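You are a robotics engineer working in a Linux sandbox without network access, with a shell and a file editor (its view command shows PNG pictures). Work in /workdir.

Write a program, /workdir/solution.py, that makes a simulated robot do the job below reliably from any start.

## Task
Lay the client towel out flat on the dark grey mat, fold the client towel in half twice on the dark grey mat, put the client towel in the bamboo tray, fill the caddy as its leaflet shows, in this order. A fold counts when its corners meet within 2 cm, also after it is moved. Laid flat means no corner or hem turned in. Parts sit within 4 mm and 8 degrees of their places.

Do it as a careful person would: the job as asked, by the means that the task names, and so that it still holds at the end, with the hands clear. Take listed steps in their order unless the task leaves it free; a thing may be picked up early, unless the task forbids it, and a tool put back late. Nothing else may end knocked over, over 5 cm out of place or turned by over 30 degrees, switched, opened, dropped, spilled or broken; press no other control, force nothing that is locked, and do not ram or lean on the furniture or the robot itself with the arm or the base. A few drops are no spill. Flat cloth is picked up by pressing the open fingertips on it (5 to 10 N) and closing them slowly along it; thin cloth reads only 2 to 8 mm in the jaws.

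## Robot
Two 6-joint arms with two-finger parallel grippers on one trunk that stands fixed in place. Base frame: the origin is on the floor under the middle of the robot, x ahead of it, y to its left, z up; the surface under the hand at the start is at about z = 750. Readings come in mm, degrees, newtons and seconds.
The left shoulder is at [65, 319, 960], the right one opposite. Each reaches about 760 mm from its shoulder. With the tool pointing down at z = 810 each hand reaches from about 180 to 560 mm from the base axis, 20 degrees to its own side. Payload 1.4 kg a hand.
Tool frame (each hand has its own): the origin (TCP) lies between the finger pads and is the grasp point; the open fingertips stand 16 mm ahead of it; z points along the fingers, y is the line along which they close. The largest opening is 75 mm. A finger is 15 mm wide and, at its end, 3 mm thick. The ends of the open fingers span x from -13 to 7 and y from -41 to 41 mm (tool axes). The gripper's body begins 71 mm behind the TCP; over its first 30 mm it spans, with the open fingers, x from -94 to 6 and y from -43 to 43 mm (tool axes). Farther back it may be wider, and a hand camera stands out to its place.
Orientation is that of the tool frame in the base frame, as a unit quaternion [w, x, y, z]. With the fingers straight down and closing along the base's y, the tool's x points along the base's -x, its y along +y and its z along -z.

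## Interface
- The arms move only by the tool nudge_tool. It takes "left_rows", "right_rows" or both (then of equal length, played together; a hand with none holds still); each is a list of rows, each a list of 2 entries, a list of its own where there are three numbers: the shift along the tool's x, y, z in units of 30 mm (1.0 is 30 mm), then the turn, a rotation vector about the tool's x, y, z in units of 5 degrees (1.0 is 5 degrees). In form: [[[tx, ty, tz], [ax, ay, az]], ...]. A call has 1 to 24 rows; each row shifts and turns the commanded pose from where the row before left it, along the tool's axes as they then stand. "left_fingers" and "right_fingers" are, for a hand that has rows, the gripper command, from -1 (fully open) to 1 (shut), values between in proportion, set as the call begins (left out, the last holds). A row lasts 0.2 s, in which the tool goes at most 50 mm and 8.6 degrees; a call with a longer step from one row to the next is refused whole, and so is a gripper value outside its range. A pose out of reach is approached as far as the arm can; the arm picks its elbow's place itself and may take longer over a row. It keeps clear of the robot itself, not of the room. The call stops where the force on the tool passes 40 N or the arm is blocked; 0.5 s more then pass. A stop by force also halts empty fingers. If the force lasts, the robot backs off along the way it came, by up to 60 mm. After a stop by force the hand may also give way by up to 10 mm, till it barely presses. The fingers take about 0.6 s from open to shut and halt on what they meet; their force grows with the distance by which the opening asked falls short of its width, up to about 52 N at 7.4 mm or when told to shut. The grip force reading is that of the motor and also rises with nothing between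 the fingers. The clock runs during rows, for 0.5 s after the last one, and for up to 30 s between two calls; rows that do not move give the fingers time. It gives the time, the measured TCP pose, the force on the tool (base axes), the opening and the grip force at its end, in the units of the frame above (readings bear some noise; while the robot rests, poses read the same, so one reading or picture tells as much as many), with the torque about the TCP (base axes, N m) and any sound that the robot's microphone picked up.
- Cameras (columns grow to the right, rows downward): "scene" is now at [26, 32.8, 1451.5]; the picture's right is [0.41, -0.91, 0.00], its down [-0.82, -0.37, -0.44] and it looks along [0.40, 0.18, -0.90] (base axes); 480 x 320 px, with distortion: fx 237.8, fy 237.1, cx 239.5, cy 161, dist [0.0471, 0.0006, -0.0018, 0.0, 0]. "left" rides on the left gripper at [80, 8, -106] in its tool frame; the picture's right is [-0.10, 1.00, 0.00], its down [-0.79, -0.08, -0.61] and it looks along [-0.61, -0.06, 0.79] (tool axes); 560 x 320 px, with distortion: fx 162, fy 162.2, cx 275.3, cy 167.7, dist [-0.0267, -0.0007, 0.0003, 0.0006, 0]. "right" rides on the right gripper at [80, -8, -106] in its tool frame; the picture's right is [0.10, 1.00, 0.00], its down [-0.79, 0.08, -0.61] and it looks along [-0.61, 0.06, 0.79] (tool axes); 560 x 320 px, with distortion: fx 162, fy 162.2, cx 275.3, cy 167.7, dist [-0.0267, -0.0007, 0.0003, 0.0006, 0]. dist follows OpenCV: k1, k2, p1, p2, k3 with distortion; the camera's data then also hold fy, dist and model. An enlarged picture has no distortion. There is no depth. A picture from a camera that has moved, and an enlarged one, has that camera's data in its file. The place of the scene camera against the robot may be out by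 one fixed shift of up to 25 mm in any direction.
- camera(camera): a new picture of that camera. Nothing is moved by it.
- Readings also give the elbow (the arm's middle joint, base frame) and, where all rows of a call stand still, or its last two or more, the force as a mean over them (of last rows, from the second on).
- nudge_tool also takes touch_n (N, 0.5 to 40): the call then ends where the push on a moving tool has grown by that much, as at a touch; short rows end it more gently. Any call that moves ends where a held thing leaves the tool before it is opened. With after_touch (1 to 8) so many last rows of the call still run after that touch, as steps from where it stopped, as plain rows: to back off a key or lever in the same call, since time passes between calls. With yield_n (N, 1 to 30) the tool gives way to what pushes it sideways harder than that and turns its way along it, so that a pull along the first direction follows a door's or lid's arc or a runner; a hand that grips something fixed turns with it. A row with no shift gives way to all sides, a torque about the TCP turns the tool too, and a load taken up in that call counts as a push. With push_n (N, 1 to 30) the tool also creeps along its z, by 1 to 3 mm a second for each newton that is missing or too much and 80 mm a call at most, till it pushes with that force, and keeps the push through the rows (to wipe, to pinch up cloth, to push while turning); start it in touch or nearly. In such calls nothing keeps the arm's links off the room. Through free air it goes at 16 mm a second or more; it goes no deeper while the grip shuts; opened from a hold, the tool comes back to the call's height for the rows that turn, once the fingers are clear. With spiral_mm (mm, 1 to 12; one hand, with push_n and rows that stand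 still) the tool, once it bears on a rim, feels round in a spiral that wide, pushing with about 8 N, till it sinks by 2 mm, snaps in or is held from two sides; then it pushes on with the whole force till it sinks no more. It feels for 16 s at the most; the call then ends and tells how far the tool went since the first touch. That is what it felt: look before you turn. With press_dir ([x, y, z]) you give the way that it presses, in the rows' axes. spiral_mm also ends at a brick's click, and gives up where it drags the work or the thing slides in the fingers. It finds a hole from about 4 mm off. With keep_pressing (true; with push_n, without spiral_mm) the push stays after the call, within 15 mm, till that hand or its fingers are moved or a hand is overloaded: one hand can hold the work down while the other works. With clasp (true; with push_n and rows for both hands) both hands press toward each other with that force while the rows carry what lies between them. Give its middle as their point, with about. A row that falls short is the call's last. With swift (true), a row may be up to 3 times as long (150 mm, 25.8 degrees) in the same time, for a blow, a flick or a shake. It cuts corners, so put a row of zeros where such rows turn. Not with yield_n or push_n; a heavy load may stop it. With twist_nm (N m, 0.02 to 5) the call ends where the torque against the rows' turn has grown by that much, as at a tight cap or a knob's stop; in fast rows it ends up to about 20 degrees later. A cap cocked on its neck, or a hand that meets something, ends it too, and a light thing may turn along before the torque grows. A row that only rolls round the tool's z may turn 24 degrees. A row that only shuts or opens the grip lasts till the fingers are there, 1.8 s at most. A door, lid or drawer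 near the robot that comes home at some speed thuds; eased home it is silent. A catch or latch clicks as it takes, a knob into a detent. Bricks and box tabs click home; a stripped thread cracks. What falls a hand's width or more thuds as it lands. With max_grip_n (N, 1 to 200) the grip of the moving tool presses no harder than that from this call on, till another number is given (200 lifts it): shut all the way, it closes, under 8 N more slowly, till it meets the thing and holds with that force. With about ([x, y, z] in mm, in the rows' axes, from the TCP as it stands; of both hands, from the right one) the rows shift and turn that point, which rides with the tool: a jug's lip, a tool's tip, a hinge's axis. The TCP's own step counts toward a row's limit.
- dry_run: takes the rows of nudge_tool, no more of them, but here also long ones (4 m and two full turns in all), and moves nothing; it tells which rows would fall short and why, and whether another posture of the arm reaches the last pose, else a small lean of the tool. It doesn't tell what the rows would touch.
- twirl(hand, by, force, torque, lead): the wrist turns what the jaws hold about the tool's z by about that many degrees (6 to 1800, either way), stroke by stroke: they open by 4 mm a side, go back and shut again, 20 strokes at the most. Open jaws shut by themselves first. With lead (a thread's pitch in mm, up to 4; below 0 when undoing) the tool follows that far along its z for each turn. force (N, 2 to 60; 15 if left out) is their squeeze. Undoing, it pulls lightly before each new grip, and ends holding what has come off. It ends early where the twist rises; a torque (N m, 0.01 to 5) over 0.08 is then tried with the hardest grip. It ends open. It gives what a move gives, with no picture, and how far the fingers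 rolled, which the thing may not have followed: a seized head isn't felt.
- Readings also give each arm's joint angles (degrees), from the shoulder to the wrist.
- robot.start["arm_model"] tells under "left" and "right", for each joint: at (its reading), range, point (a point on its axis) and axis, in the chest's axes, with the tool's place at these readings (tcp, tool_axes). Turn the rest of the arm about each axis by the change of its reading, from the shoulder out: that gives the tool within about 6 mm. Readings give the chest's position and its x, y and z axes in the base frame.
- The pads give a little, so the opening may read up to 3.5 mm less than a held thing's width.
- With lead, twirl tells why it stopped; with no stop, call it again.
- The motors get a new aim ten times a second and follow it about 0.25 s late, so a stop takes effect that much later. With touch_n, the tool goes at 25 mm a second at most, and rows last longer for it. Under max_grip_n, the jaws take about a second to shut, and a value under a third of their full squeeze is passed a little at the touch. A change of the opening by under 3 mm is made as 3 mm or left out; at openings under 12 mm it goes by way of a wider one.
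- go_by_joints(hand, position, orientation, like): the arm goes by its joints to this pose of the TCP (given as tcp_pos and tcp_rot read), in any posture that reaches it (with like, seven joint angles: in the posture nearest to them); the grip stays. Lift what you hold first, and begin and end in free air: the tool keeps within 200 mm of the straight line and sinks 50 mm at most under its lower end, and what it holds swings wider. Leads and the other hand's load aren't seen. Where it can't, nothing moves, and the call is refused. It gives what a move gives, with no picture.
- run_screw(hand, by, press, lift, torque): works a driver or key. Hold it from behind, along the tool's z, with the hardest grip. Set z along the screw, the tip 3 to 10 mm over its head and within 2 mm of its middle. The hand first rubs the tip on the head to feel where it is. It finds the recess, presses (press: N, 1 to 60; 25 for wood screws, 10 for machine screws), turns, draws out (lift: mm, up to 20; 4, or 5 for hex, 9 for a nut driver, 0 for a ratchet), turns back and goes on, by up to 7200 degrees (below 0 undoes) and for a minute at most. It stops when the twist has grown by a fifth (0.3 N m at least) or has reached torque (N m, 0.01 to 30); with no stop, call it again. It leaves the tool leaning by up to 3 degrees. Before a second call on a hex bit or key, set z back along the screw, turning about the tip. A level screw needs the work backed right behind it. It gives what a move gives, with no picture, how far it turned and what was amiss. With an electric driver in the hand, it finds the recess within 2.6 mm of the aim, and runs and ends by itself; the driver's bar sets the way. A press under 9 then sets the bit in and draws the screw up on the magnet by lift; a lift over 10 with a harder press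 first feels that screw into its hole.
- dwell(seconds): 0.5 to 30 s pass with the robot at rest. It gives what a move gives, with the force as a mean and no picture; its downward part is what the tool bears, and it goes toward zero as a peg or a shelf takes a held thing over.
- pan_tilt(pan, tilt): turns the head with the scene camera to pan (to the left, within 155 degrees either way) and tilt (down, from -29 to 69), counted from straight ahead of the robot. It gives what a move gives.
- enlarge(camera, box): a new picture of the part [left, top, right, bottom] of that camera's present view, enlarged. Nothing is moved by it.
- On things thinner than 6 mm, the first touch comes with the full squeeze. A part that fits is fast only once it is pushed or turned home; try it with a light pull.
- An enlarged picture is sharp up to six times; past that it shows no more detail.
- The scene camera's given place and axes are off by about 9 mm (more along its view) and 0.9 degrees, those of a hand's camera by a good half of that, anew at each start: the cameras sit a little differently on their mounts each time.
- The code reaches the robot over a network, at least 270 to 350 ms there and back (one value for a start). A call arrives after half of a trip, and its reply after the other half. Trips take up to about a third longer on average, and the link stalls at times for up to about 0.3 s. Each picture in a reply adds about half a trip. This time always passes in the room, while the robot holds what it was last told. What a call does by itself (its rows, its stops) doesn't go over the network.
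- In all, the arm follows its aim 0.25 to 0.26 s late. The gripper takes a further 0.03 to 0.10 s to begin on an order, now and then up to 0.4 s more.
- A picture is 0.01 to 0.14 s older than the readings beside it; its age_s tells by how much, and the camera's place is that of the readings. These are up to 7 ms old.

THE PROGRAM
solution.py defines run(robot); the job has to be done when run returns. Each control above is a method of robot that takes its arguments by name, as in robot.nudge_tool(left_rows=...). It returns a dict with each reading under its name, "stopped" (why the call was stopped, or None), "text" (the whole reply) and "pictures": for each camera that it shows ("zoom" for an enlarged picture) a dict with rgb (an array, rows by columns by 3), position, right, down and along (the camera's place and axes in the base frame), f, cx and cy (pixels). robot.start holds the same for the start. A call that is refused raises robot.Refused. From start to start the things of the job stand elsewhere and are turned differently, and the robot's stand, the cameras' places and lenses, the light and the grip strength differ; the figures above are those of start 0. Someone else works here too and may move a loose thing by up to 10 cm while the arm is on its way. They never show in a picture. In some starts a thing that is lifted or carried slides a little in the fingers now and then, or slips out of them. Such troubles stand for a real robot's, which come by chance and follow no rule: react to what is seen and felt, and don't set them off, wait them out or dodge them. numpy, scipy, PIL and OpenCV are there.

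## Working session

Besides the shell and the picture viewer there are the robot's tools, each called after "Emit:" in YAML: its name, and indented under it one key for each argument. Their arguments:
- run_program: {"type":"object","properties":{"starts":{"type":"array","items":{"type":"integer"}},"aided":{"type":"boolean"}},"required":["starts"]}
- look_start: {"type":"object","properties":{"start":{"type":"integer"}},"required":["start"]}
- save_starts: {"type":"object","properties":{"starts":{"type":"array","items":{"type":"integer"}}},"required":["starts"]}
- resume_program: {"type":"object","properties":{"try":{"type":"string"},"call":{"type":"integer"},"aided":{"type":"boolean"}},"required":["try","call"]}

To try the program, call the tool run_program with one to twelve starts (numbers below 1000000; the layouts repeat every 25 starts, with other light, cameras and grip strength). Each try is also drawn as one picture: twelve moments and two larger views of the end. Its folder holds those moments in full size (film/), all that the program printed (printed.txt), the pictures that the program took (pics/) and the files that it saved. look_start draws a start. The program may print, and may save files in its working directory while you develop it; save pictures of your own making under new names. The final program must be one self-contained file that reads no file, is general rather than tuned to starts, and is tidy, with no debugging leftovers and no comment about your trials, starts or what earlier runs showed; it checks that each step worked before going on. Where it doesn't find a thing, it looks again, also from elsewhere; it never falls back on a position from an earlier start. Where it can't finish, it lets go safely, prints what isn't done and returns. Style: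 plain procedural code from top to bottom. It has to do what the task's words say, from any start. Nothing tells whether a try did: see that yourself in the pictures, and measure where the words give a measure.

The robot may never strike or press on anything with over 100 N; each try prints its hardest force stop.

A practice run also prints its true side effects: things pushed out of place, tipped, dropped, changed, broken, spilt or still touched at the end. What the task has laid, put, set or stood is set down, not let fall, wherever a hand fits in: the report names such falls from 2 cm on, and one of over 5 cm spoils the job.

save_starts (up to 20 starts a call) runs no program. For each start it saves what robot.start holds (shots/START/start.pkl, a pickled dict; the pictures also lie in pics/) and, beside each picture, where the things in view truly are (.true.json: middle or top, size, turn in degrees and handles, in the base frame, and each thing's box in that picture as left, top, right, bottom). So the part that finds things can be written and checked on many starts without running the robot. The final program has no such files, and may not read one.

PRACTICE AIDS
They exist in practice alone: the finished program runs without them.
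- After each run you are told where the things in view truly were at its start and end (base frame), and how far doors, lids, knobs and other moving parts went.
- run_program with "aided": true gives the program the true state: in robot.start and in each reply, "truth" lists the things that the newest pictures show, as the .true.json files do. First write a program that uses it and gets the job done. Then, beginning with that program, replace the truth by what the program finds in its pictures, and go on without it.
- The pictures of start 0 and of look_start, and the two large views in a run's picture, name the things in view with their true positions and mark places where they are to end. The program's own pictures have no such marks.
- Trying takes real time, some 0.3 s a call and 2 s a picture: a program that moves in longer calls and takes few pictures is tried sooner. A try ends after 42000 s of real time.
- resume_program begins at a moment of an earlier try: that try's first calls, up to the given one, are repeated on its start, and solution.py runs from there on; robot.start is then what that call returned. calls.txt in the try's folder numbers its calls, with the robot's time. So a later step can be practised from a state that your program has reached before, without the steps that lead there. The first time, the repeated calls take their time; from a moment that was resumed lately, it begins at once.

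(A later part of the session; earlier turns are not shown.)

```bash
cd /workdir && cat src/p4_grip.py src/p9_main.py dev/hooks.py dev/x6.py dev/x8.py dev/x9.py dev/build.sh dev/lg.sh dev/seg.sh dev/grid.py dev/m.sh dev/sv.py
```

```text
# ---------------------------------------------------------------- room for the gripper

def gripper_points(width):
    """Points all over the fingers, the gripper's body, its camera and the wrist, in the tool's frame."""
    levels, backs, thicknesses = np.array(FINGER, float)[::-1].T
    points = [[x, sign * (width / 2 + y), z] for z in range(16, -72, -8) for sign in (1, -1)
              for x in np.linspace(7, np.interp(z, levels, backs), 3 + (16 - z) // 12) for y in (0, np.interp(z, levels, thicknesses))]
    points += [[x, y, z] for x in range(-94, 7, 20) for y in range(-45, 46, 18) for z in (-71, -100, -130)]
    points += [[x, y, z] for x, z in ((50, -120), (77, -108), (90, -101), (103, -116)) for y in (-19, 0, 19)]
    points += [[*(80 * direction(angle) - [44, 0]), z] for angle in range(0, 360, 20) for z in (-155, -225)]
    return np.array(points)


def obstacles(but=()):
    """All that a hand must not touch, apart from the table: boxes (pose, half sizes), cylinders (pose, radius and half height)."""
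    solids = [("stand", pose([S["stand"], 0, 800]), [168, 420, 93]),
              ("board", flat_pose(S["board"], BOARD_Z - 8), [BOARD_SIZE[0] / 2, BOARD_SIZE[1] / 2, 8]),
              ("caddy", flat_pose(S["caddy"], CADDY_Z - 16), [CADDY_SIZE[0] / 2, CADDY_SIZE[1] / 2, 16])]
    for side in np.array([[1, 0], [-1, 0], [0, 1], [0, -1]]):
        middle = at_height(side * TRAY_SIZE / 2 - 3 * side, 0)
        solids.append(("tray", flat_pose(S["tray"], TABLE_Z + 10) @ pose(middle), [*np.where(side, 3, np.divide(TRAY_SIZE, 2)), 10]))
    for name, T in S["parts"].items():
        heights, radii = PROFILES[PARTS[name][0]]
        for low, high, radius in ((0, heights[4], radii[:4].max()), (heights[4], heights[-1], radii[4:].max())):
            solids.append((name, T @ pose(UP * (low + high) / 2), [radius, (high - low) / 2]))
    if S["heap"] is not None:
        middle, size, angle = cv2.minAreaRect(S["heap"].astype(np.float32))
        solids.append(("towel", flat_pose([*middle, angle], TABLE_Z), [size[0] / 2 - 10, size[1] / 2 - 10, 60]))
    return [(T, half) for name, T, half in solids if name not in but]


def clearance(points, solids):
    """The least distance of the points from the solids, negative inside."""
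    least = np.inf
    for T, half in solids:
        local = (points - T[:3, 3]) @ T[:3, :3]
        gap = abs(local if len(half) == 3 else np.stack([length(local[..., :2]), local[..., 2]], -1)) - half
        least = np.minimum(least, (length(np.maximum(gap, 0)) + np.minimum(gap.max(-1), 0)).min(-1))
    return least

# ---------------------------------------------------------------- the job

def begin(robot):
    S.clear()
    S.update(robot=robot, reply=robot.start, white={}, scene_fix=np.eye(4), error_fit={}, parts={}, placed=set(), held=None, heap=None)
    for key in ("sightings", "given_mount", "mount", "aim", "goal", "trim", "adrift"):
        S[key] = {}
    for hand in SIDE:
        S["aim"][hand] = S["goal"][hand] = read_pose(hand)
        S["mount"][hand] = S["given_mount"][hand] = np.linalg.inv(read_pose(hand)) @ given_pose(robot.start["pictures"][hand])
        S["sightings"][hand], S["trim"][hand], S["adrift"][hand] = [], np.zeros(6), True


def get_bearings():
    survey_table()
    y = S["mat"][1]
    calibrate_hand("left", [(300, y + 50, 920, 0, 0), (380, y + 300, 930, 35, 0), (480, y, 900, 0, 15),
                            (380, y + 80, 900, -70, 0), (380, y - 80, 900, 60, 0)])
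    park()
    calibrate_hand("right", [(330, -400, 930, 0, 0), (300, -20, 920, 20, 0), (280, 110, 900, 20, 10), (330, 130, 900, 90, 25)])
    S["stand"] = np.mean([expected_error(hand, tool_pose([280, 200 * side, 800], 0))[0][0] for hand, side in SIDE.items()])
    park()

# ================================================================ dev hooks
import pickle, time, os, traceback
np.set_printoptions(precision=1, suppress=True, linewidth=200, legacy='1.25')
DEV = dict(calls=0, truth={}, t0=time.time())
def note(*a):
    a = [round(float(x), 2) if isinstance(x, (float, np.floating)) else x for x in a]
    with open('log.txt', 'a') as f: print('%d|%.0fs' % (DEV['calls'], S['reply']['time']), *a, file=f)
    if a and isinstance(a[0], str) and a[0] == 'TROUBLE':
        DEV['troubles'] = DEV.get('troubles', 0) + 1
        if DEV['troubles'] > DEV.get('limit', 5): raise RuntimeError('too many troubles')
def record(control, arguments, reply):
    DEV['calls'] += 1
    for t in reply.get('truth') or []: DEV['truth'][t['name']] = t
    extra = [l for l in reply['text'].split('\n') if l and not l.startswith(('time', 'left', 'right', 'chest', 'head', 'stopped', 'stops so', 'scene', 'zoom', 'picture'))]
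    if control not in ('camera', 'enlarge') and extra: note('TEXT', control, str(extra)[:300])
    if reply.get('stopped') and 'as much as was asked' not in reply['stopped']: note('STOP', reply['stopped'][:200])
def keep(view):
    os.makedirs('v', exist_ok=True)
    view['id'] = DEV['calls']
    pickle.dump(dict(view={k: v for k, v in view.items() if k not in ('image', 'bare')}, truth=DEV['truth'], S=small_state()), open('v/%d.pkl' % DEV['calls'], 'wb'))
def small_state():
    s = {k: v for k, v in S.items() if k not in ('robot', 'error_fit')}
    s['reply'] = {k: v for k, v in S['reply'].items() if k != 'pictures'}
    return s
def checkpoint(name):
    act('dwell', seconds=0.5)
    pickle.dump((small_state(), S['error_fit'], DEV), open('cp_%s.pkl' % name, 'wb')); note('CHECKPOINT', name, 'wall', int(time.time() - DEV['t0']))
def restore(robot, name):
    import glob
    best = None
    for f in glob.glob('/workdir/runs/*/cp_%s.pkl' % name):
        s, fit, d = pickle.load(open(f, 'rb'))
        e = sum(np.abs(np.subtract(s['reply'][k], robot.start[k])).sum() for k in ('left_tcp_pos', 'right_tcp_pos', 'time'))
        if best is None or e < best[0]: best = e, s, fit, d, f
    S.update(best[1], robot=robot, error_fit=best[2], reply=robot.start); DEV.update(best[3], t0=time.time()); note('restored', best[4], best[0])
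    if 'stand' not in S: S["stand"] = np.mean([expected_error(hand, tool_pose([280, 200 * side, 800], 0))[0][0] for hand, side in SIDE.items()])
def true_frame():
    return flat_pose(S['mat'], 0) @ np.linalg.inv(flat_pose(DEV['truth']['dark grey mat']['top'][:2] + [0], 0))
def true_corners():
    return apply(true_frame(), DEV['truth']['client towel']['own_corners'])
def tw(tag):
    if 'client towel' in DEV['truth']:
        C = true_corners()
        note('TOWEL', tag, C.round().astype(int).tolist(), 'open', DEV['truth']['client towel']['lies_open'], 'top', DEV['truth']['client towel']['top_z'], 'sides', length((C - np.roll(C, -1, 0))[:, :2]).round())
def save(tag, view, pts=None):
    m = np.ascontiguousarray(view['rgb'][..., ::-1])
    if pts is not None:
        for k, u in enumerate(project(view, at_height(np.reshape(pts, (-1, np.shape(pts)[-1])), 753) if np.shape(pts)[-1] == 2 else np.reshape(pts, (-1, 3)))):
            cv2.circle(m, (int(u[0]), int(u[1])), 2, (0, 0, 255))
    cv2.imwrite('s_%03d_%s.png' % (DEV['calls'], tag), m)
TN = {'base coat': 'base coat bottle', 'cherry polish': 'cherry polish bottle', 'top coat': 'top coat bottle', 'nail prep': 'nail prep bottle', 'brush': 'nail dusting brush', 'hand cream': 'hand cream tube', 'oil': 'small oil bottle'}
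def tp(tag, name, T, score=0):
    m = apply(T, UP * height_of(name) / 2); t = DEV['truth'].get(TN[name])
    note(tag, name, score, m, 'tilt %.1f yaw %.0f' % (np.degrees(np.arccos(min(1, T[2, 2]))), heading(T[:3, 2])), *(['| err', m - apply(true_frame(), t['centre']), t['tilt']] if t else []))
def save_part(tag, view, name, T):
    save(tag, view, apply(T, silhouette(name, apply(np.linalg.inv(T), view["pose"][:3, 3]))[0][::8]))
def result(name):
    t = DEV['truth']
    if t:
        act('camera', camera='left'); c = t['manicure caddy']
        note('RESULT', name, np.array(t[TN[name]]['centre']) - apply(flat_pose(c['centre'][:2] + [S['caddy'][2]], 0), at_height(HOLES[PARTS[name][3]], 0)) - UP * height_of(name) / 2, t[TN[name]]['tilt'], c['centre'])
def true_miss():
    t = DEV['truth']; name = DEV.get('part')
    if not t or not name or S.get('held') is None: return ''
    return '| true %s %s' % (np.array(t[TN[name]]['centre']) - apply(flat_pose(t['manicure caddy']['centre'][:2] + [S['caddy'][2]], HOLE_Z), at_height(HOLES[PARTS[name][3]], 0)) - (hand_pose('left') @ S['held'])[:3, 2] * height_of(name) / 2, t[TN[name]]['tilt'])
def restore_view(robot, run, i):
    d = pickle.load(open('/workdir/runs/%s/v/%d.pkl' % (run, i), 'rb'))
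    S.update(dict(placed=set(), held=None, parts={}, heap=None)); S.update(d['S'], robot=robot, error_fit={}); DEV.update(calls=i, truth=d['truth'])
    for h in SIDE:
        if S['sightings'][h]:
            last = S['sightings'][h]; K = np.block([[wa @ error_covariance(a, b) @ wb.T for b, wb, _ in last] for a, wa, _ in last])
            S['error_fit'][h] = np.linalg.inv(K + np.eye(len(K))), np.concatenate([v for _, _, v in last])

def run(robot):
    begin(robot); DEV.update(limit=3, spreads=4)
    try:
        get_bearings(); clear_mat(); make_room(); spread_towel(); note('DONE')
    except Exception:
        note(traceback.format_exc()[-600:])

def run(robot):
    restore(robot, 'u1'); DEV.update(limit=1, troubles=0, spreads=2, u0=10)
    try:
        spread_towel(); note('DONE')
    except Exception:
        note(traceback.format_exc()[-400:])

import json
STY = dict(A1=(45, 14, 14, -45), A2=(45, 10, 10, -45), A3=(45, 12, 12, -85), A4=(45, 10, 10, 45), B1=(90, 15, 10, 90), B2=(90, 15, 10, -45), B3=(90, 15, 10, 140), C1=(0, 10, 12, -70))
def trial(tips, rng):
    p = dict(slack=int(rng.choice([-12, 0])), zrel=int(rng.choice([1, 10, 30])), way=int(rng.choice([0, 0, 1])), push=int(rng.choice([3, 7])), style=str(rng.choice(list(STY))))
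    DEV.update(zrel=p['zrel'], push=p['push'], way=(-15, -55) if p['way'] else (0, 0))
    phi, a, b, psi = STY[p['style']]
    x, y = S["mat"][:2] - np.divide(MAT_SIZE, 2)
    y = min(y + 5, 10)
    ends = {'right': np.array([x + 75, y + a]), 'left': np.array([x + 75, y + 392 - a + p['slack']])}
    plans = {}
    for hand, other in (("right", "left"), ("left", "right")):
        along = heading(tips[other]["at"] - tips[hand]["at"]); sg = np.sign(wrap(tips[hand]["inward"] - along))
        start = tips[hand]['at'] + a * direction(along) + b * direction(along + 90 * sg)
        plans[hand] = plan_pinch(hand, start, along + sg * phi, ends[hand], wrap(heading(ends[other] - ends[hand]) - along) + sg * (psi - phi))
        p[hand] = dict(first=yaw_and_lean(hand, plans[hand][0]).round().tolist(), last=yaw_and_lean(hand, plans[hand][1]).round().tolist(), want=float(sg * (psi - phi)), end=ends[hand].round().tolist())
    for hand in plans:
        pinch(hand, plans[hand][0]); p[hand]['shut'] = difference(plans[hand][0], hand_pose(hand))[:3].round().tolist(); p[hand]['w'] = opening(hand)
    DEV['p'] = p
    lay_out({hand: plans[hand][1] for hand in plans}, 285)
def run(robot):
    begin(robot); DEV.update(limit=9)
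    rng = np.random.default_rng(int(abs(np.sum(robot.start['pictures']['scene']['rgb'].astype(int)))))
    try:
        get_bearings(); S["board"] = search_flat(look('scene'), "board", range(-60, 61, 2), 3, 6)[0]; make_room()
        for n in range(10):
            park(); towel = see_towel('state'); p = DEV.pop('p', None)
            if p:
                p.update(corners=true_corners().round().tolist(), open=DEV['truth']['client towel']['lies_open'], call=DEV['calls']); open('trials.txt', 'a').write(json.dumps(p) + '\n')
            if n == 9 or time.time() - DEV['t0'] > 2700: break
            hems = [h for h in free_hems(towel) if h[0] > 0.3] if towel['share'] > .35 else []
            far = [h for h in hems if h[0] > 0.6 and wrap(h[1]['inward'] - heading(h[2]['at'] - h[1]['at'])) > 0]
            try:
                if towel['share'] > .7 and far: trial(dict(right=far[0][1], left=far[0][2]), rng)
                else:
                    DEV.update(zrel=8, push=7, way=(0, 0))
                    if hems: spread_by_hem(*hems[0][1:])
                    else: spread_by_diagonal(towel)
            except Failed as trouble:
                note('TROUBLE', trouble, DEV.pop('p', None), DEV.get('push')); put_towel_down()
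    except Exception:
        note(traceback.format_exc()[-400:])
#!/bin/bash
# usage: dev/build.sh experiment.py
cd /workdir; cat src/p*.py dev/hooks.py "$@" > solution.py; python3 -m py_compile solution.py
#!/bin/bash
# usage: lg.sh RUN [grep-pattern to keep]
cd /workdir; for d in $(ls -d runs/$(printf %03d $1)_* | sort -V); do echo == $d; grep -v "locate \|mount \|survey \| scene \|s area\|^    \|^$" $d/log.txt | grep -- "${2:-.}" | cut -c1-${3:-220}; done
#!/bin/bash
# usage: seg.sh 22_13 from to [exclude]
cd /workdir; d=runs/$(printf %03d ${1%_*})_start${1#*_}; echo == $d; awk -F'|' "(\$1>=$2 && \$1<=$3)" $d/log.txt | grep -v "locate\|swinging\|hole scene\|rough\|${4:-xxxx}" | sed 's/  */ /g; s/\[ /[/g' | cut -c1-170
import sys,glob,cv2,numpy as np,os
run=int(sys.argv[1]); sc=float(sys.argv[2]); tags=sys.argv[3].split(','); skip=int(sys.argv[4]) if len(sys.argv)>4 else 0
if os.path.exists('my/a.png'): os.remove('my/a.png')
R=[]
for d in sorted(glob.glob('runs/%03d_*'%run),key=lambda d:int(d.split('start')[1])):
    if len(sys.argv)>5 and d.split('start')[1] not in sys.argv[5].split(','): continue
    F=sorted((f for f in glob.glob(d+'/s_*.png') if os.path.basename(f).split('_',2)[2][:-4] in tags),key=lambda f:int(os.path.basename(f).split('_')[1]))[skip:]; row=[]
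    for f in F:
        m=cv2.resize(cv2.imread(f),(int(480*sc),int(320*sc)),interpolation=cv2.INTER_AREA); cv2.putText(m,d.split('start')[1]+' '+os.path.basename(f)[2:-4],(2,11),0,.4,(0,0,255)); row.append(m)
    if row: R.append(row)
n=max(map(len,R)); Z=R[0][0]*0; R=[np.hstack(r+[Z]*(n-len(r))) for r in R]
k=max(1,1900//R[0].shape[1]); k=min(k,len(R)); R+=[R[0]*0]*(-len(R)%k)
cv2.imwrite('my/a.png',np.vstack([np.hstack(R[i:i+k]) for i in range(0,len(R),k)]))
#!/bin/bash
# usage: m.sh cols scale files...
cd /workdir; c=$1; s=$2; shift; shift; python3 dev/mont.py my/a.png $c "$@" && python3 -c "
import cv2; m=cv2.imread('my/a.png'); cv2.imwrite('my/a.png',cv2.resize(m,None,fx=$s,fy=$s,interpolation=cv2.INTER_AREA))"
exec(open('/workdir/dev/off.py').read())
IM=[]
for a in sys.argv[2:]:
    if '_' in a: r=a; continue
    m=bgr(pickle.load(open(rdir(r)+'/v/%s.pkl'%a,'rb'))['view']); cv2.putText(m,r+' '+a,(3,12),0,.45,(0,0,255)); IM.append(m)
sheet(IM,int(sys.argv[1]))
```

```bash
cd /workdir && cat src/p2_vision.py
```

```text
# ---------------------------------------------------------------- pictures

def given_pose(picture):
    U, _, V = np.linalg.svd(np.c_[picture["right"], picture["down"], picture["along"]])
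    return pose(picture["position"], U @ V)


def prepare(camera, picture):
    """Add the camera's pose in the world and the colours relative to the table top to a picture."""
    view = dict(picture, camera=camera)
    if camera == "scene":
        view["pose"] = S["scene_fix"] @ given_pose(picture)
    else:
        view["reading"] = given_pose(picture) @ np.linalg.inv(S["given_mount"][camera])
        view["pose"] = to_world(camera, view["reading"]) @ S["mount"][camera]
    view["image"] = cv2.GaussianBlur(picture["rgb"].astype(np.float32), (0, 0), 0.8)
    if camera not in S["white"]:
        x, y = np.meshgrid(np.arange(250, 750, 8), np.arange(-350, 350, 8))
        colours = sample(view["image"], project(view, at_height(np.c_[x.ravel(), y.ravel()], TABLE_Z)))
        colours = colours[colours.min(1) > 0.7 * colours.max(1)]
        level = colours.sum(1) / np.percentile(colours.sum(1), 93)
        S["white"][camera] = np.median(colours[level > 0.75], 0)
        if S["white"][camera].max() > 240:  # overexposed: go by the mat
            S["white"][camera] = np.median(colours[(level > 0.35) & (level < 0.75)], 0) / [.505, .53, .568]
    view["image"] /= S["white"][camera]
    view["bare"] = view["image"].copy()
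    if camera != "scene":
        view["image"][gripper_mask(view)] = np.nan
    return view


def gripper_mask(view):
    """The pixels of a hand's picture that its own gripper covers."""
    half = opening(view["camera"]) / 2
    parts = [[[x, y, z] for x, z in ((10, -69), (10, -110), (-94, -69), (-94, -170)) for y in (-46, 46)]]
    for sign in (1, -1):
        parts += [[[x, sign * (half + y), z] for z, back, thick in FINGER[k:k + 2] for x in (7.5, back) for y in (-1.5, thick + 1.5)]
                  for k in range(len(FINGER) - 1)]
    mask = np.zeros(view["rgb"].shape[:2], np.uint8)
    for part in parts:
        cv2.fillConvexPoly(mask, cv2.convexHull(project(view, part, S["mount"][view["camera"]]).astype(np.int32)), 1)
    return cv2.dilate(mask, np.ones((3, 3), np.uint8)) > 0


def project(view, points, camera_pose=None):
    T = view["pose"] if camera_pose is None else camera_pose
    local = (np.asarray(points, float) - T[:3, 3]) @ T[:3, :3]
    flat = local[..., :2] / np.maximum(local[..., 2:], 1.0)
    if view.get("dist") is not None:
        k1, k2, p1, p2 = view["dist"][:4]
        x, y = np.clip(flat[..., 0], -3, 3), np.clip(flat[..., 1], -3, 3)
        r2 = np.minimum(x * x + y * y, 7.0)
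        skew = np.stack([2 * p1 * x * y + p2 * (r2 + 2 * x * x), p1 * (r2 + 2 * y * y) + 2 * p2 * x * y], -1)
        flat = flat * (1 + k1 * r2 + k2 * r2 * r2)[..., None] + skew
    return flat * [view["f"], view.get("fy", view["f"])] + [view["cx"], view["cy"]]


def rays(view, pixels):
    """Directions through pixels, in the camera's own axes."""
    K = np.array([[view["f"], 0, view["cx"]], [0, view.get("fy", view["f"]), view["cy"]], [0, 0, 1]])
    dist = np.zeros(5) if view.get("dist") is None else np.asarray(view["dist"], float)
    flat = cv2.undistortPoints(np.asarray(pixels, float).reshape(-1, 1, 2), K, dist)
    return at_height(flat.reshape(np.shape(pixels)), 1)


def on_plane(view, pixels, z):
    eye, ways = view["pose"][:3, 3], rays(view, pixels) @ view["pose"][:3, :3].T
    return eye + ways * (z - eye[2]) / ways[..., 2:]


def sample(image, pixels):
    """The image's values at the pixels; NaN outside of it."""
    grid = np.clip(pixels, -9999, 9999).astype(np.float32).reshape(len(pixels), -1, 2)
    values = cv2.remap(np.asarray(image, np.float32), grid, None, cv2.INTER_LINEAR, borderValue=(np.nan,) * 4)
    return values.reshape(np.shape(pixels)[:-1] + np.shape(image)[2:])


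def hue_saturation_value(colours):
    flat = np.nan_to_num(np.asarray(colours, np.float32)).reshape(-1, 1, 3)
    return np.moveaxis(cv2.cvtColor(flat, cv2.COLOR_RGB2HSV).reshape(np.shape(colours)), -1, 0)


def has_colour(colours, name):
    hue, spread, saturations, values = COLOURS[name]
    h, s, v = hue_saturation_value(colours)
    return (abs(wrap(h - hue)) <= spread) & (s >= saturations[0]) & (s <= saturations[1]) & (v > values[0]) & (v < values[1])


def shows(view, colours, name):
    """Like has_colour, but allows for the caddy's top being burnt out in a bright picture."""
    burnt = (name == "caddy") & (np.nan_to_num(colours[..., 0]) * S["white"][view["camera"]][0] > 247)
    return has_colour(colours, name) | burnt


COLOURS = {  # hue, its spread, range of saturation, range of brightness
    "mat": (0, 180, (0, .3), (.22, .72)),
    "table": (0, 180, (0, .13), (.68, 9)),
    "caddy": (335, 28, (.1, .42), (.85, 9)),
    "pink": (340, 35, (.08, .55), (.15, 9)),
    "tray": (33, 16, (.3, .9), (.25, 9)),
    "towel": (168, 22, (.22, 1), (.1, 9)),
    "board": (48, 30, (.05, .25), (.65, 9)),
    "white": (0, 180, (0, .15), (.55, 9)),
    "grey": (0, 180, (0, .2), (.18, 9)),
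    "red": (355, 14, (.5, 1), (.15, 9)),
    "black": (0, 180, (0, .45), (0, .33)),
    "blue": (215, 16, (.35, 1), (.15, 9)),
    "amber": (38, 13, (.48, 1), (.2, 9)),
    "copper": (18, 14, (.25, .7), (.2, 9)),
    "purple": (283, 24, (.22, .75), (.15, 9)),
}


def biggest_patch(mask):
    count, labels, stats, _ = cv2.connectedComponentsWithStats(mask.astype(np.uint8))
    return labels == 1 + np.argmax(stats[1:, cv2.CC_STAT_AREA]) if count > 1 else labels > 0


def rectangle_rim(size, spacing, inset):
    """Points along the sides of a rectangle, with their outward normals."""
    points, normals = [], []
    for axis in (0, 1):
        for sign in (1, -1):
            for t in np.arange(inset - size[1 - axis] / 2, size[1 - axis] / 2 - inset + 1e-6, spacing):
                normals.append(sign * np.eye(3)[axis])
                points.append(normals[-1] * size[axis] / 2 + t * np.eye(3)[1 - axis])
    return np.array(points), np.array(normals)


def rim_of(name):
    """The edges of a flat thing in its own frame, with outward normals, and the height at which they lie."""
    if name == "mat":
        return rectangle_rim(MAT_SIZE, 7, 10) + (TABLE_Z,)
    if name == "tray":
        return rectangle_rim(TRAY_SIZE, 7, 15) + (TRAY_Z,)
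    if name == "board":
        return rectangle_rim(BOARD_SIZE, 7, 5) + (BOARD_Z,)
    points, normals = rectangle_rim(CADDY_SIZE, 6, 5)
    ring = at_height(direction(np.arange(0, 360, 15)).T, 0)
    holes = at_height(HOLES, 0)[:, None] + HOLE_RADIUS * ring
    return np.vstack([points, *holes]), np.vstack([normals] + [-ring] * len(HOLES)), CADDY_Z


RIMS = {name: rim_of(name) for name in ("mat", "tray", "caddy", "board")}


def search_flat(view, name, yaws, cell, band):
    """Search the table for a flat thing by its outline. Gives (x, y, yaw) and the share of the outline that fits."""
    points, normals, z = RIMS[name]
    xs, ys = np.arange(150, 680, cell), np.arange(-560, 900, cell)
    ground = at_height(np.stack(np.meshgrid(xs, ys, indexing="ij"), -1), z)
    mask = shows(view, sample(view["image"], project(view, ground)), name).astype(np.float32)
    mask = cv2.GaussianBlur(mask, (0, 0), 0.5 * band / cell)
    half = int((length(points).max() + band) / cell) + 2
    best = (None, -1.0)
    for yaw in yaws:
        kernel = np.zeros((2 * half + 1, 2 * half + 1), np.float32)
        for sign in (1, -1):
            cells = np.round((points - sign * band * normals) @ turn([0, 0, yaw]).T / cell).astype(int) + half
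            np.add.at(kernel, (cells[:, 0], cells[:, 1]), sign / len(points))
        score = cv2.filter2D(mask, -1, kernel, borderType=cv2.BORDER_REPLICATE)
        i, j = np.unravel_index(np.argmax(score), score.shape)
        if score[i, j] > best[1]:
            best = np.array([xs[i], ys[j], yaw], float), score[i, j]
    return best


def frame_of(name, place):
    """A flat thing's place is (x, y, yaw), a part's place is its pose."""
    return flat_pose(place, RIMS[name][2]) if name in RIMS else place


def find_edges(view, camera_pose, name, place, reach):
    """Look across a thing's expected edges for the real ones: points in its own frame, their pixels and normals."""
    T = frame_of(name, place)
    eye = apply(np.linalg.inv(T), camera_pose[:3, 3])
    points, normals = RIMS[name][:2] if name in RIMS else silhouette(name, eye)
    tangents = np.cross(UP if name in RIMS else unit(eye - points), normals)
    pixels, ahead, outside = (project(view, apply(T, p), camera_pose) for p in (points, points + tangents, points + normals))
    across = unit((ahead - pixels)[:, ::-1] * [1, -1])
    across *= np.sign(np.sum(across * (outside - pixels), 1))[:, None]
    steps = np.arange(-reach - 3, reach + 3.1, 0.5)
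    colours = sample(view["image"], pixels[:, None] + across[:, None] * steps[:, None])
    inner, outer = colours[:, :-12], colours[:, 12:]
    fits = np.isfinite((inner + outer)[..., 0])
    if name in RIMS:
        fits &= shows(view, inner, name)
    elif name not in ("base coat", "top coat"):
        fits &= ~has_colour(outer, PARTS[name][2])
    if name == "mat":
        fits &= has_colour(outer, "table")
        if view["camera"] != "scene":  # the side next to the board is too easily mixed up with the board's edge
            fits &= (normals @ T[:3, :3].T @ unit(at_height(S["caddy"] - place, 0)) < 0.7)[:, None]
    wall_shows = (np.sum(normals * (eye - points), 1) > 0)[:, None]
    if name in ("tray", "board"):
        fits &= ~wall_shows & ~has_colour(outer, name)
    if name == "caddy":
        fits &= ~wall_shows | has_colour(outer, "pink")
    slope = np.nan_to_num(length(colours[:, 7:-5] - colours[:, 5:-7]))
    rows, peak = np.arange(len(points)), np.clip(np.argmax(slope * fits, 1), 2, slope.shape[1] - 3)
    before, top, after = slope[rows, peak - 2], slope[rows, peak], slope[rows, peak + 2]
    found = fits[rows, peak] & (top > (0.015 if name in ("base coat", "board") else 0.05)) & (top >= before) & (top >= after)
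    along = steps[6:-6][peak] + 0.5 * (before - after) / np.minimum(before - 2 * top + after, -1e-6)
    return points[found], (pixels + across * along[:, None])[found], across[found]


def fit_edges(views, setting, covariance, reaches):
    """Find the change that lays things' edges on those in pictures taken from one place.

    setting(change) gives the camera's pose and the things' places. Returns the change, the linear equations
    that the pictures set for it (weights, values) and the number of edge points that fit, for each thing."""
    spread = np.linalg.cholesky(covariance)
    state = np.zeros(len(spread))

    def misfits(state, edges):
        camera_pose, places = setting(spread @ state)
        return [np.sum((project(view, apply(frame_of(name, places[name]), points), camera_pose) - pixels) * across, 1)
                for view, name, (points, pixels, across) in edges]

    for reach in reaches:
        camera_pose, places = setting(spread @ state)
        edges = [(view, name, find_edges(view, camera_pose, name, places[name], reach)) for view in views for name in places]
        for tolerance in np.array([.6, .4, .25, .15]) * reach:
            errors = np.concatenate(misfits(state, edges))
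            slopes = np.array([np.concatenate(misfits(state + step, edges)) - errors
                               for step in np.eye(len(state)) * 1e-3]).T * 1e3
            trust = 1 / (1 + (errors / tolerance) ** 2) / max(1.5, 0.5 * reach)
            weights, values = slopes * trust[:, None], (slopes @ state - errors) * trust
            state = np.linalg.solve(weights.T @ weights + np.eye(len(state)), weights.T @ values)
    counts = dict.fromkeys(places, 0)
    for (_, name, _), errors in zip(edges, misfits(state, edges)):
        counts[name] += int(np.sum(abs(errors) < 0.8))
    Q, R = np.linalg.qr(weights)
    return spread @ state, (R @ np.linalg.inv(spread), Q.T @ values), counts


def match_regions(view, mean, covariance):
    """Roughly find the arm's error: the table's regions must fall on pixels of their own colour."""
    hand, spread = view["camera"], np.linalg.cholesky(covariance)
    masks = {name: shows(view, view["image"], name) for name in S["regions"]}
    known = np.any(list(masks.values()), 0)
    gaps = {name: cv2.distanceTransform((known & ~mask).astype(np.uint8), cv2.DIST_L2, 5) for name, mask in masks.items()}

    def misfit(state):
        camera_pose = offset(view["reading"], mean + spread @ state) @ S["mount"][hand]
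        return np.concatenate([state] + [np.nan_to_num(sample(gaps[name], project(view, points, camera_pose)))
                                         for name, points in S["regions"].items()])

    state = np.zeros(6)
    for tolerance in np.geomspace(25, 2, 30):
        errors = misfit(state)
        slopes = np.array([np.clip(misfit(state + step) - misfit(state - step), -4, 4) for step in np.eye(6) * 0.05]).T * 10
        trust = 1 / (1 + (errors / tolerance) ** 2)
        state -= np.linalg.lstsq(slopes * trust[:, None], errors * trust, rcond=None)[0]
    return spread @ state


def fit_hand(view):
    """Fit the arm's error to the flat things in a hand's picture: the number of edge points that fit, the error, its equations."""
    hand, reading = view["camera"], view["reading"]
    mean, covariance = expected_error(hand, reading)
    places, fits = {name: S[name] for name in RIMS if name in S["regions"]}, []
    starts = [(mean, (7, 5, 4, 3))]
    if np.trace(covariance[:3, :3]) > 200:
        rough = mean + match_regions(view, mean, covariance)
        starts += [(rough, (7, 5, 4, 3)), (rough, (14, 11, 8, 6, 4, 3))]
    for start, reaches in starts:
        change, (weights, values), counts = fit_edges(
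            [view], lambda change: (offset(reading, start + change) @ S["mount"][hand], places), 4 * covariance, reaches)
        surprise = (start + change - mean) @ np.linalg.solve(covariance, start + change - mean)
        fits.append((sum(counts.values()) * (surprise < 40), start + change, (weights, values + weights @ start)))
    note("locate", hand, mean, best_of(fits)[1] - mean, [int(fit[0]) for fit in fits], int(surprise))  # dev
    return best_of(fits)


def locate_hand(view):
    """Fix the pose of a hand's picture, and learn the arm's error from it. Gives the number of edge points that fit."""
    count, error, equations = fit_hand(view)
    if count >= 30:
        learn_error(view["camera"], view["reading"], *equations)
        view["pose"] = offset(view["reading"], error) @ S["mount"][view["camera"]]
    return count


def best_of(matches):
    return max(matches, key=lambda match: match[0], default=(0.0, None))


def fit_scene_camera(views):
    """Correct the scene camera's pose by the known shapes of the mat, the caddy and the tray."""
    def setting(change):
        return offset(views[0]["pose"], change), {"mat": S["mat"], "caddy": S["caddy"] + change[6:9], "tray": S["tray"] + change[9:]}

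    doubts = np.diag([20, 20, 20, 1, 1, 1.5, 10, 10, 3, 10, 10, 3])
    change, _, counts = fit_edges(views, setting, doubts ** 2, (12, 9, 6, 4, 3, 3))
    note("scene", change, counts)  # dev
    if counts["mat"] < 50 or counts["caddy"] < 100 or counts["tray"] < 25:
        return False
    camera_pose, places = setting(change)
    S.update(places, scene_fix=camera_pose @ np.linalg.inv(given_pose(views[0])))
    for view in views:
        view["pose"] = camera_pose
    return True


def map_regions(view):
    """Keep points of the mat, the bare table, the tray and the caddy, as the scene camera sees them."""
    S["regions"] = {}
    for name, around, size, z, spacing in (("mat", "mat", MAT_SIZE, TABLE_Z, 16), ("tray", "tray", TRAY_SIZE, TRAY_Z, 12),
                                           ("table", "mat", np.add(MAT_SIZE, 56), TABLE_Z, 8),
                                           ("caddy", "caddy", CADDY_SIZE, CADDY_Z, 6)):
        x, y = np.meshgrid(*(np.linspace(3 - side / 2, side / 2 - 3, int(side / spacing)) for side in size))
        points = apply(flat_pose(S[around], z), at_height(np.c_[x.ravel(), y.ravel()], 0))
        S["regions"][name] = points[shows(view, sample(view["image"], project(view, points)), name)]


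def fit_camera_mount(view, width):
    """Find how a hand's camera sits off its given place from the two fingertips in its picture."""
    hand = view["camera"]
    mount = S["given_mount"][hand]
    tips = np.array([[5.0, sign * (width / 2 + 1.6), 15.0] for sign in (-1, 1)])
    expected = project(view, tips, mount)
    sideways = unit(expected[1] - expected[0])
    grey = cv2.GaussianBlur(view["bare"].max(2), (0, 0), 1.0)
    found = []
    for tip, pixel in zip(tips, expected):
        seeds = project(view, [tip + [-3, y + 5 * np.sign(tip[1]), -35] for y in range(-15, 16, 3)], mount)
        seeds = np.clip(seeds, 8, np.array(grey.shape[::-1]) - 9).astype(int)
        shade, u, v = min((grey[v - 8:v + 9, u - 8:u + 9].mean(), u, v) for u, v in seeds)
        dark = (grey < 0.5 * shade + 0.24).astype(np.uint8)
        _, labels = cv2.connectedComponents(cv2.morphologyEx(dark, cv2.MORPH_OPEN, np.ones((3, 3), np.uint8)))
        finger = np.argwhere((labels == labels[v, u]) & (labels > 0))[:, ::-1]
        finger = finger[length(finger - pixel) < 0.2 * view["f"]]
        if len(finger) < 50:
            return None
        depth = finger @ [-sideways[1], sideways[0]]
        found.append(finger[depth < depth.min() + 0.014 * view["f"]].mean(0))

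    def misfit(change):
        return np.r_[(project(view, tips, offset(mount, change)) - found).ravel(), change / [8, 8, 8, .4, .4, .4]]

    fit = least_squares(misfit, np.zeros(6))
    note("mount", hand, width, fit.x, round(fit.cost, 1))  # dev
    return fit.x if fit.cost < 4 else None
```

View /workdir/start0/pics/000_scene.png

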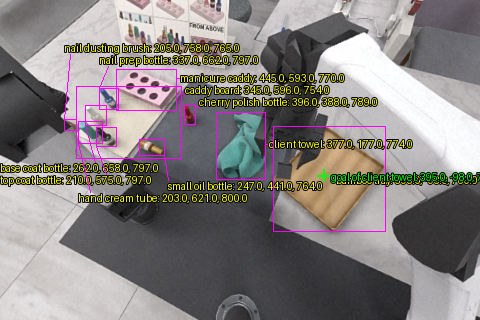

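```bash
cd /workdir && python3 dev/grid.py 24 0.6 state,sheet,tail && ls runs | tail -30; dev/lg.sh 24 "TOWEL state" 200
```

```text
020_start8
021_start8
022_start13
022_start2
022_start8
022_start9
023_start11
023_start7
023_start9
024_start11
024_start12
024_start16
024_start20
024_start7
024_start9
025_start9
026_start11
027_start20
028_start1
028_start10
028_start14
028_start15
028_start18
028_start21
028_start23
028_start24
028_start3
028_start4
028_start5
028_start6
== runs/024_start7
83|164s TOWEL state [[174, 132, 753], [316, 171, 753], [430, 184, 753], [183, 145, 789]] open 0.19 top 847.0 sides [148. 115. 249.  16.]
123|259s TOWEL state [[288, -64, 770], [427, 277, 753], [185, 334, 784], [438, 76, 753]] open 0.53 top 784.0 sides [369. 249. 361. 205.]
156|332s TOWEL state [[234, 11, 772], [207, 370, 754], [490, 406, 753], [500, 13, 753]] open 0.88 top 778.0 sides [361. 286. 393. 266.]
195|424s TOWEL state [[473, 140, 761], [486, 379, 754], [195, 368, 753], [197, 57, 782]] open 0.83 top 782.0 sides [240. 292. 311. 288.]
214|458s TOWEL state [[460, 134, 760], [482, 370, 755], [185, 355, 753], [198, 17, 792]] open 0.84 top 792.0 sides [237. 297. 338. 287.]
== runs/024_start9
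76|154s TOWEL state [[236, 95, 753], [331, 192, 753], [437, 237, 753], [221, 113, 773]] open 0.18 top 845.0 sides [136. 115. 249.  23.]
113|247s TOWEL state [[301, -146, 779], [467, 163, 759], [240, 339, 756], [477, 76, 753]] open 0.52 top 781.0 sides [351. 287. 354. 283.]
146|329s TOWEL state [[583, -58, 753], [194, -66, 761], [280, 161, 758], [561, 238, 753]] open 0.92 top 782.0 sides [389. 243. 291. 297.]
164|359s TOWEL state [[583, -58, 753], [194, -66, 761], [280, 161, 758], [561, 238, 753]] open 0.92 top 782.0 sides [389. 243. 291. 297.]
181|387s TOWEL state [[583, -58, 753], [194, -66, 761], [280, 161, 758], [561, 238, 753]] open 0.92 top 782.0 sides [389. 243. 291. 297.]
== runs/024_start11
73|149s TOWEL state [[241, 213, 753], [360, 285, 753], [483, 324, 753], [244, 223, 786]] open 0.25 top 816.0 sides [140. 129. 259.  11.]
114|248s TOWEL state [[281, -61, 763], [479, 275, 755], [243, 423, 764], [506, 128, 753]] open 0.58 top 768.0 sides [390. 278. 395. 294.]
149|326s TOWEL state [[510, 69, 753], [497, 464, 755], [210, 457, 754], [223, 81, 766]] open 0.96 top 771.0 sides [396. 287. 377. 287.]
== runs/024_start12
175|408s TOWEL state [[275, 136, 753], [394, 207, 753], [505, 233, 753], [269, 159, 783]] open 0.18 top 849.0 sides [139. 114. 247.  24.]
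218|515s TOWEL state [[288, -41, 754], [435, 300, 754], [246, 437, 753], [493, 166, 753]] open 0.6 top 781.0 sides [372. 233. 366. 291.]
253|594s TOWEL state [[514, 53, 753], [462, 445, 754], [226, 407, 784], [223, 50, 763]] open 0.92 top 784.0 sides [395. 240. 357. 291.]
== runs/024_start16
79|166s TOWEL state [[302, 111, 753], [402, 158, 753], [528, 239, 753], [300, 119, 766]] open 0.2 top 849.0 sides [110. 149. 258.   9.]
119|260s TOWEL state [[274, -53, 765], [510, 249, 753], [281, 423, 757], [509, 118, 753]] open 0.58 top 772.0 sides [383. 288. 381. 291.]
154|341s TOWEL state [[453, -13, 753], [510, 380, 753], [224, 416, 753], [166, 41, 763]] open 0.99 top 765.0 sides [397. 289. 379. 292.]
187|419s TOWEL state [[406, -34, 753], [507, 348, 753], [224, 413, 759], [162, 29, 753]] open 0.93 top 783.0 sides [395. 290. 389. 252.]
218|485s TOWEL state [[391, -46, 753], [499, 330, 753], [208, 377, 759], [153, 9, 759]] open 0.91 top 774.0 sides [392. 295. 372. 244.]
== runs/024_start20
81|154s TOWEL state [[292, 104, 753], [400, 188, 753], [509, 229, 753], [286, 114, 779]] open 0.19 top 847.0 sides [136. 117. 251.  12.]
126|267s TOWEL state [[277, -52, 753], [409, 291, 753], [242, 425, 753], [499, 134, 753]] open 0.6 top 776.0 sides [367. 214. 388. 289.]
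158|341s TOWEL state [[477, 34, 753], [455, 428, 753], [319, 411, 759], [253, 38, 763]] open 0.75 top 781.0 sides [395. 137. 379. 223.]
194|431s TOWEL state [[226, -10, 753], [194, 376, 755], [489, 396, 753], [486, 2, 753]] open 0.96 top 779.0 sides [387. 296. 394. 260.]
212|469s TOWEL state [[216, -9, 753], [192, 372, 755], [489, 396, 753], [491, 0, 753]] open 0.96 top 765.0 sides [381. 299. 396. 275.]
```

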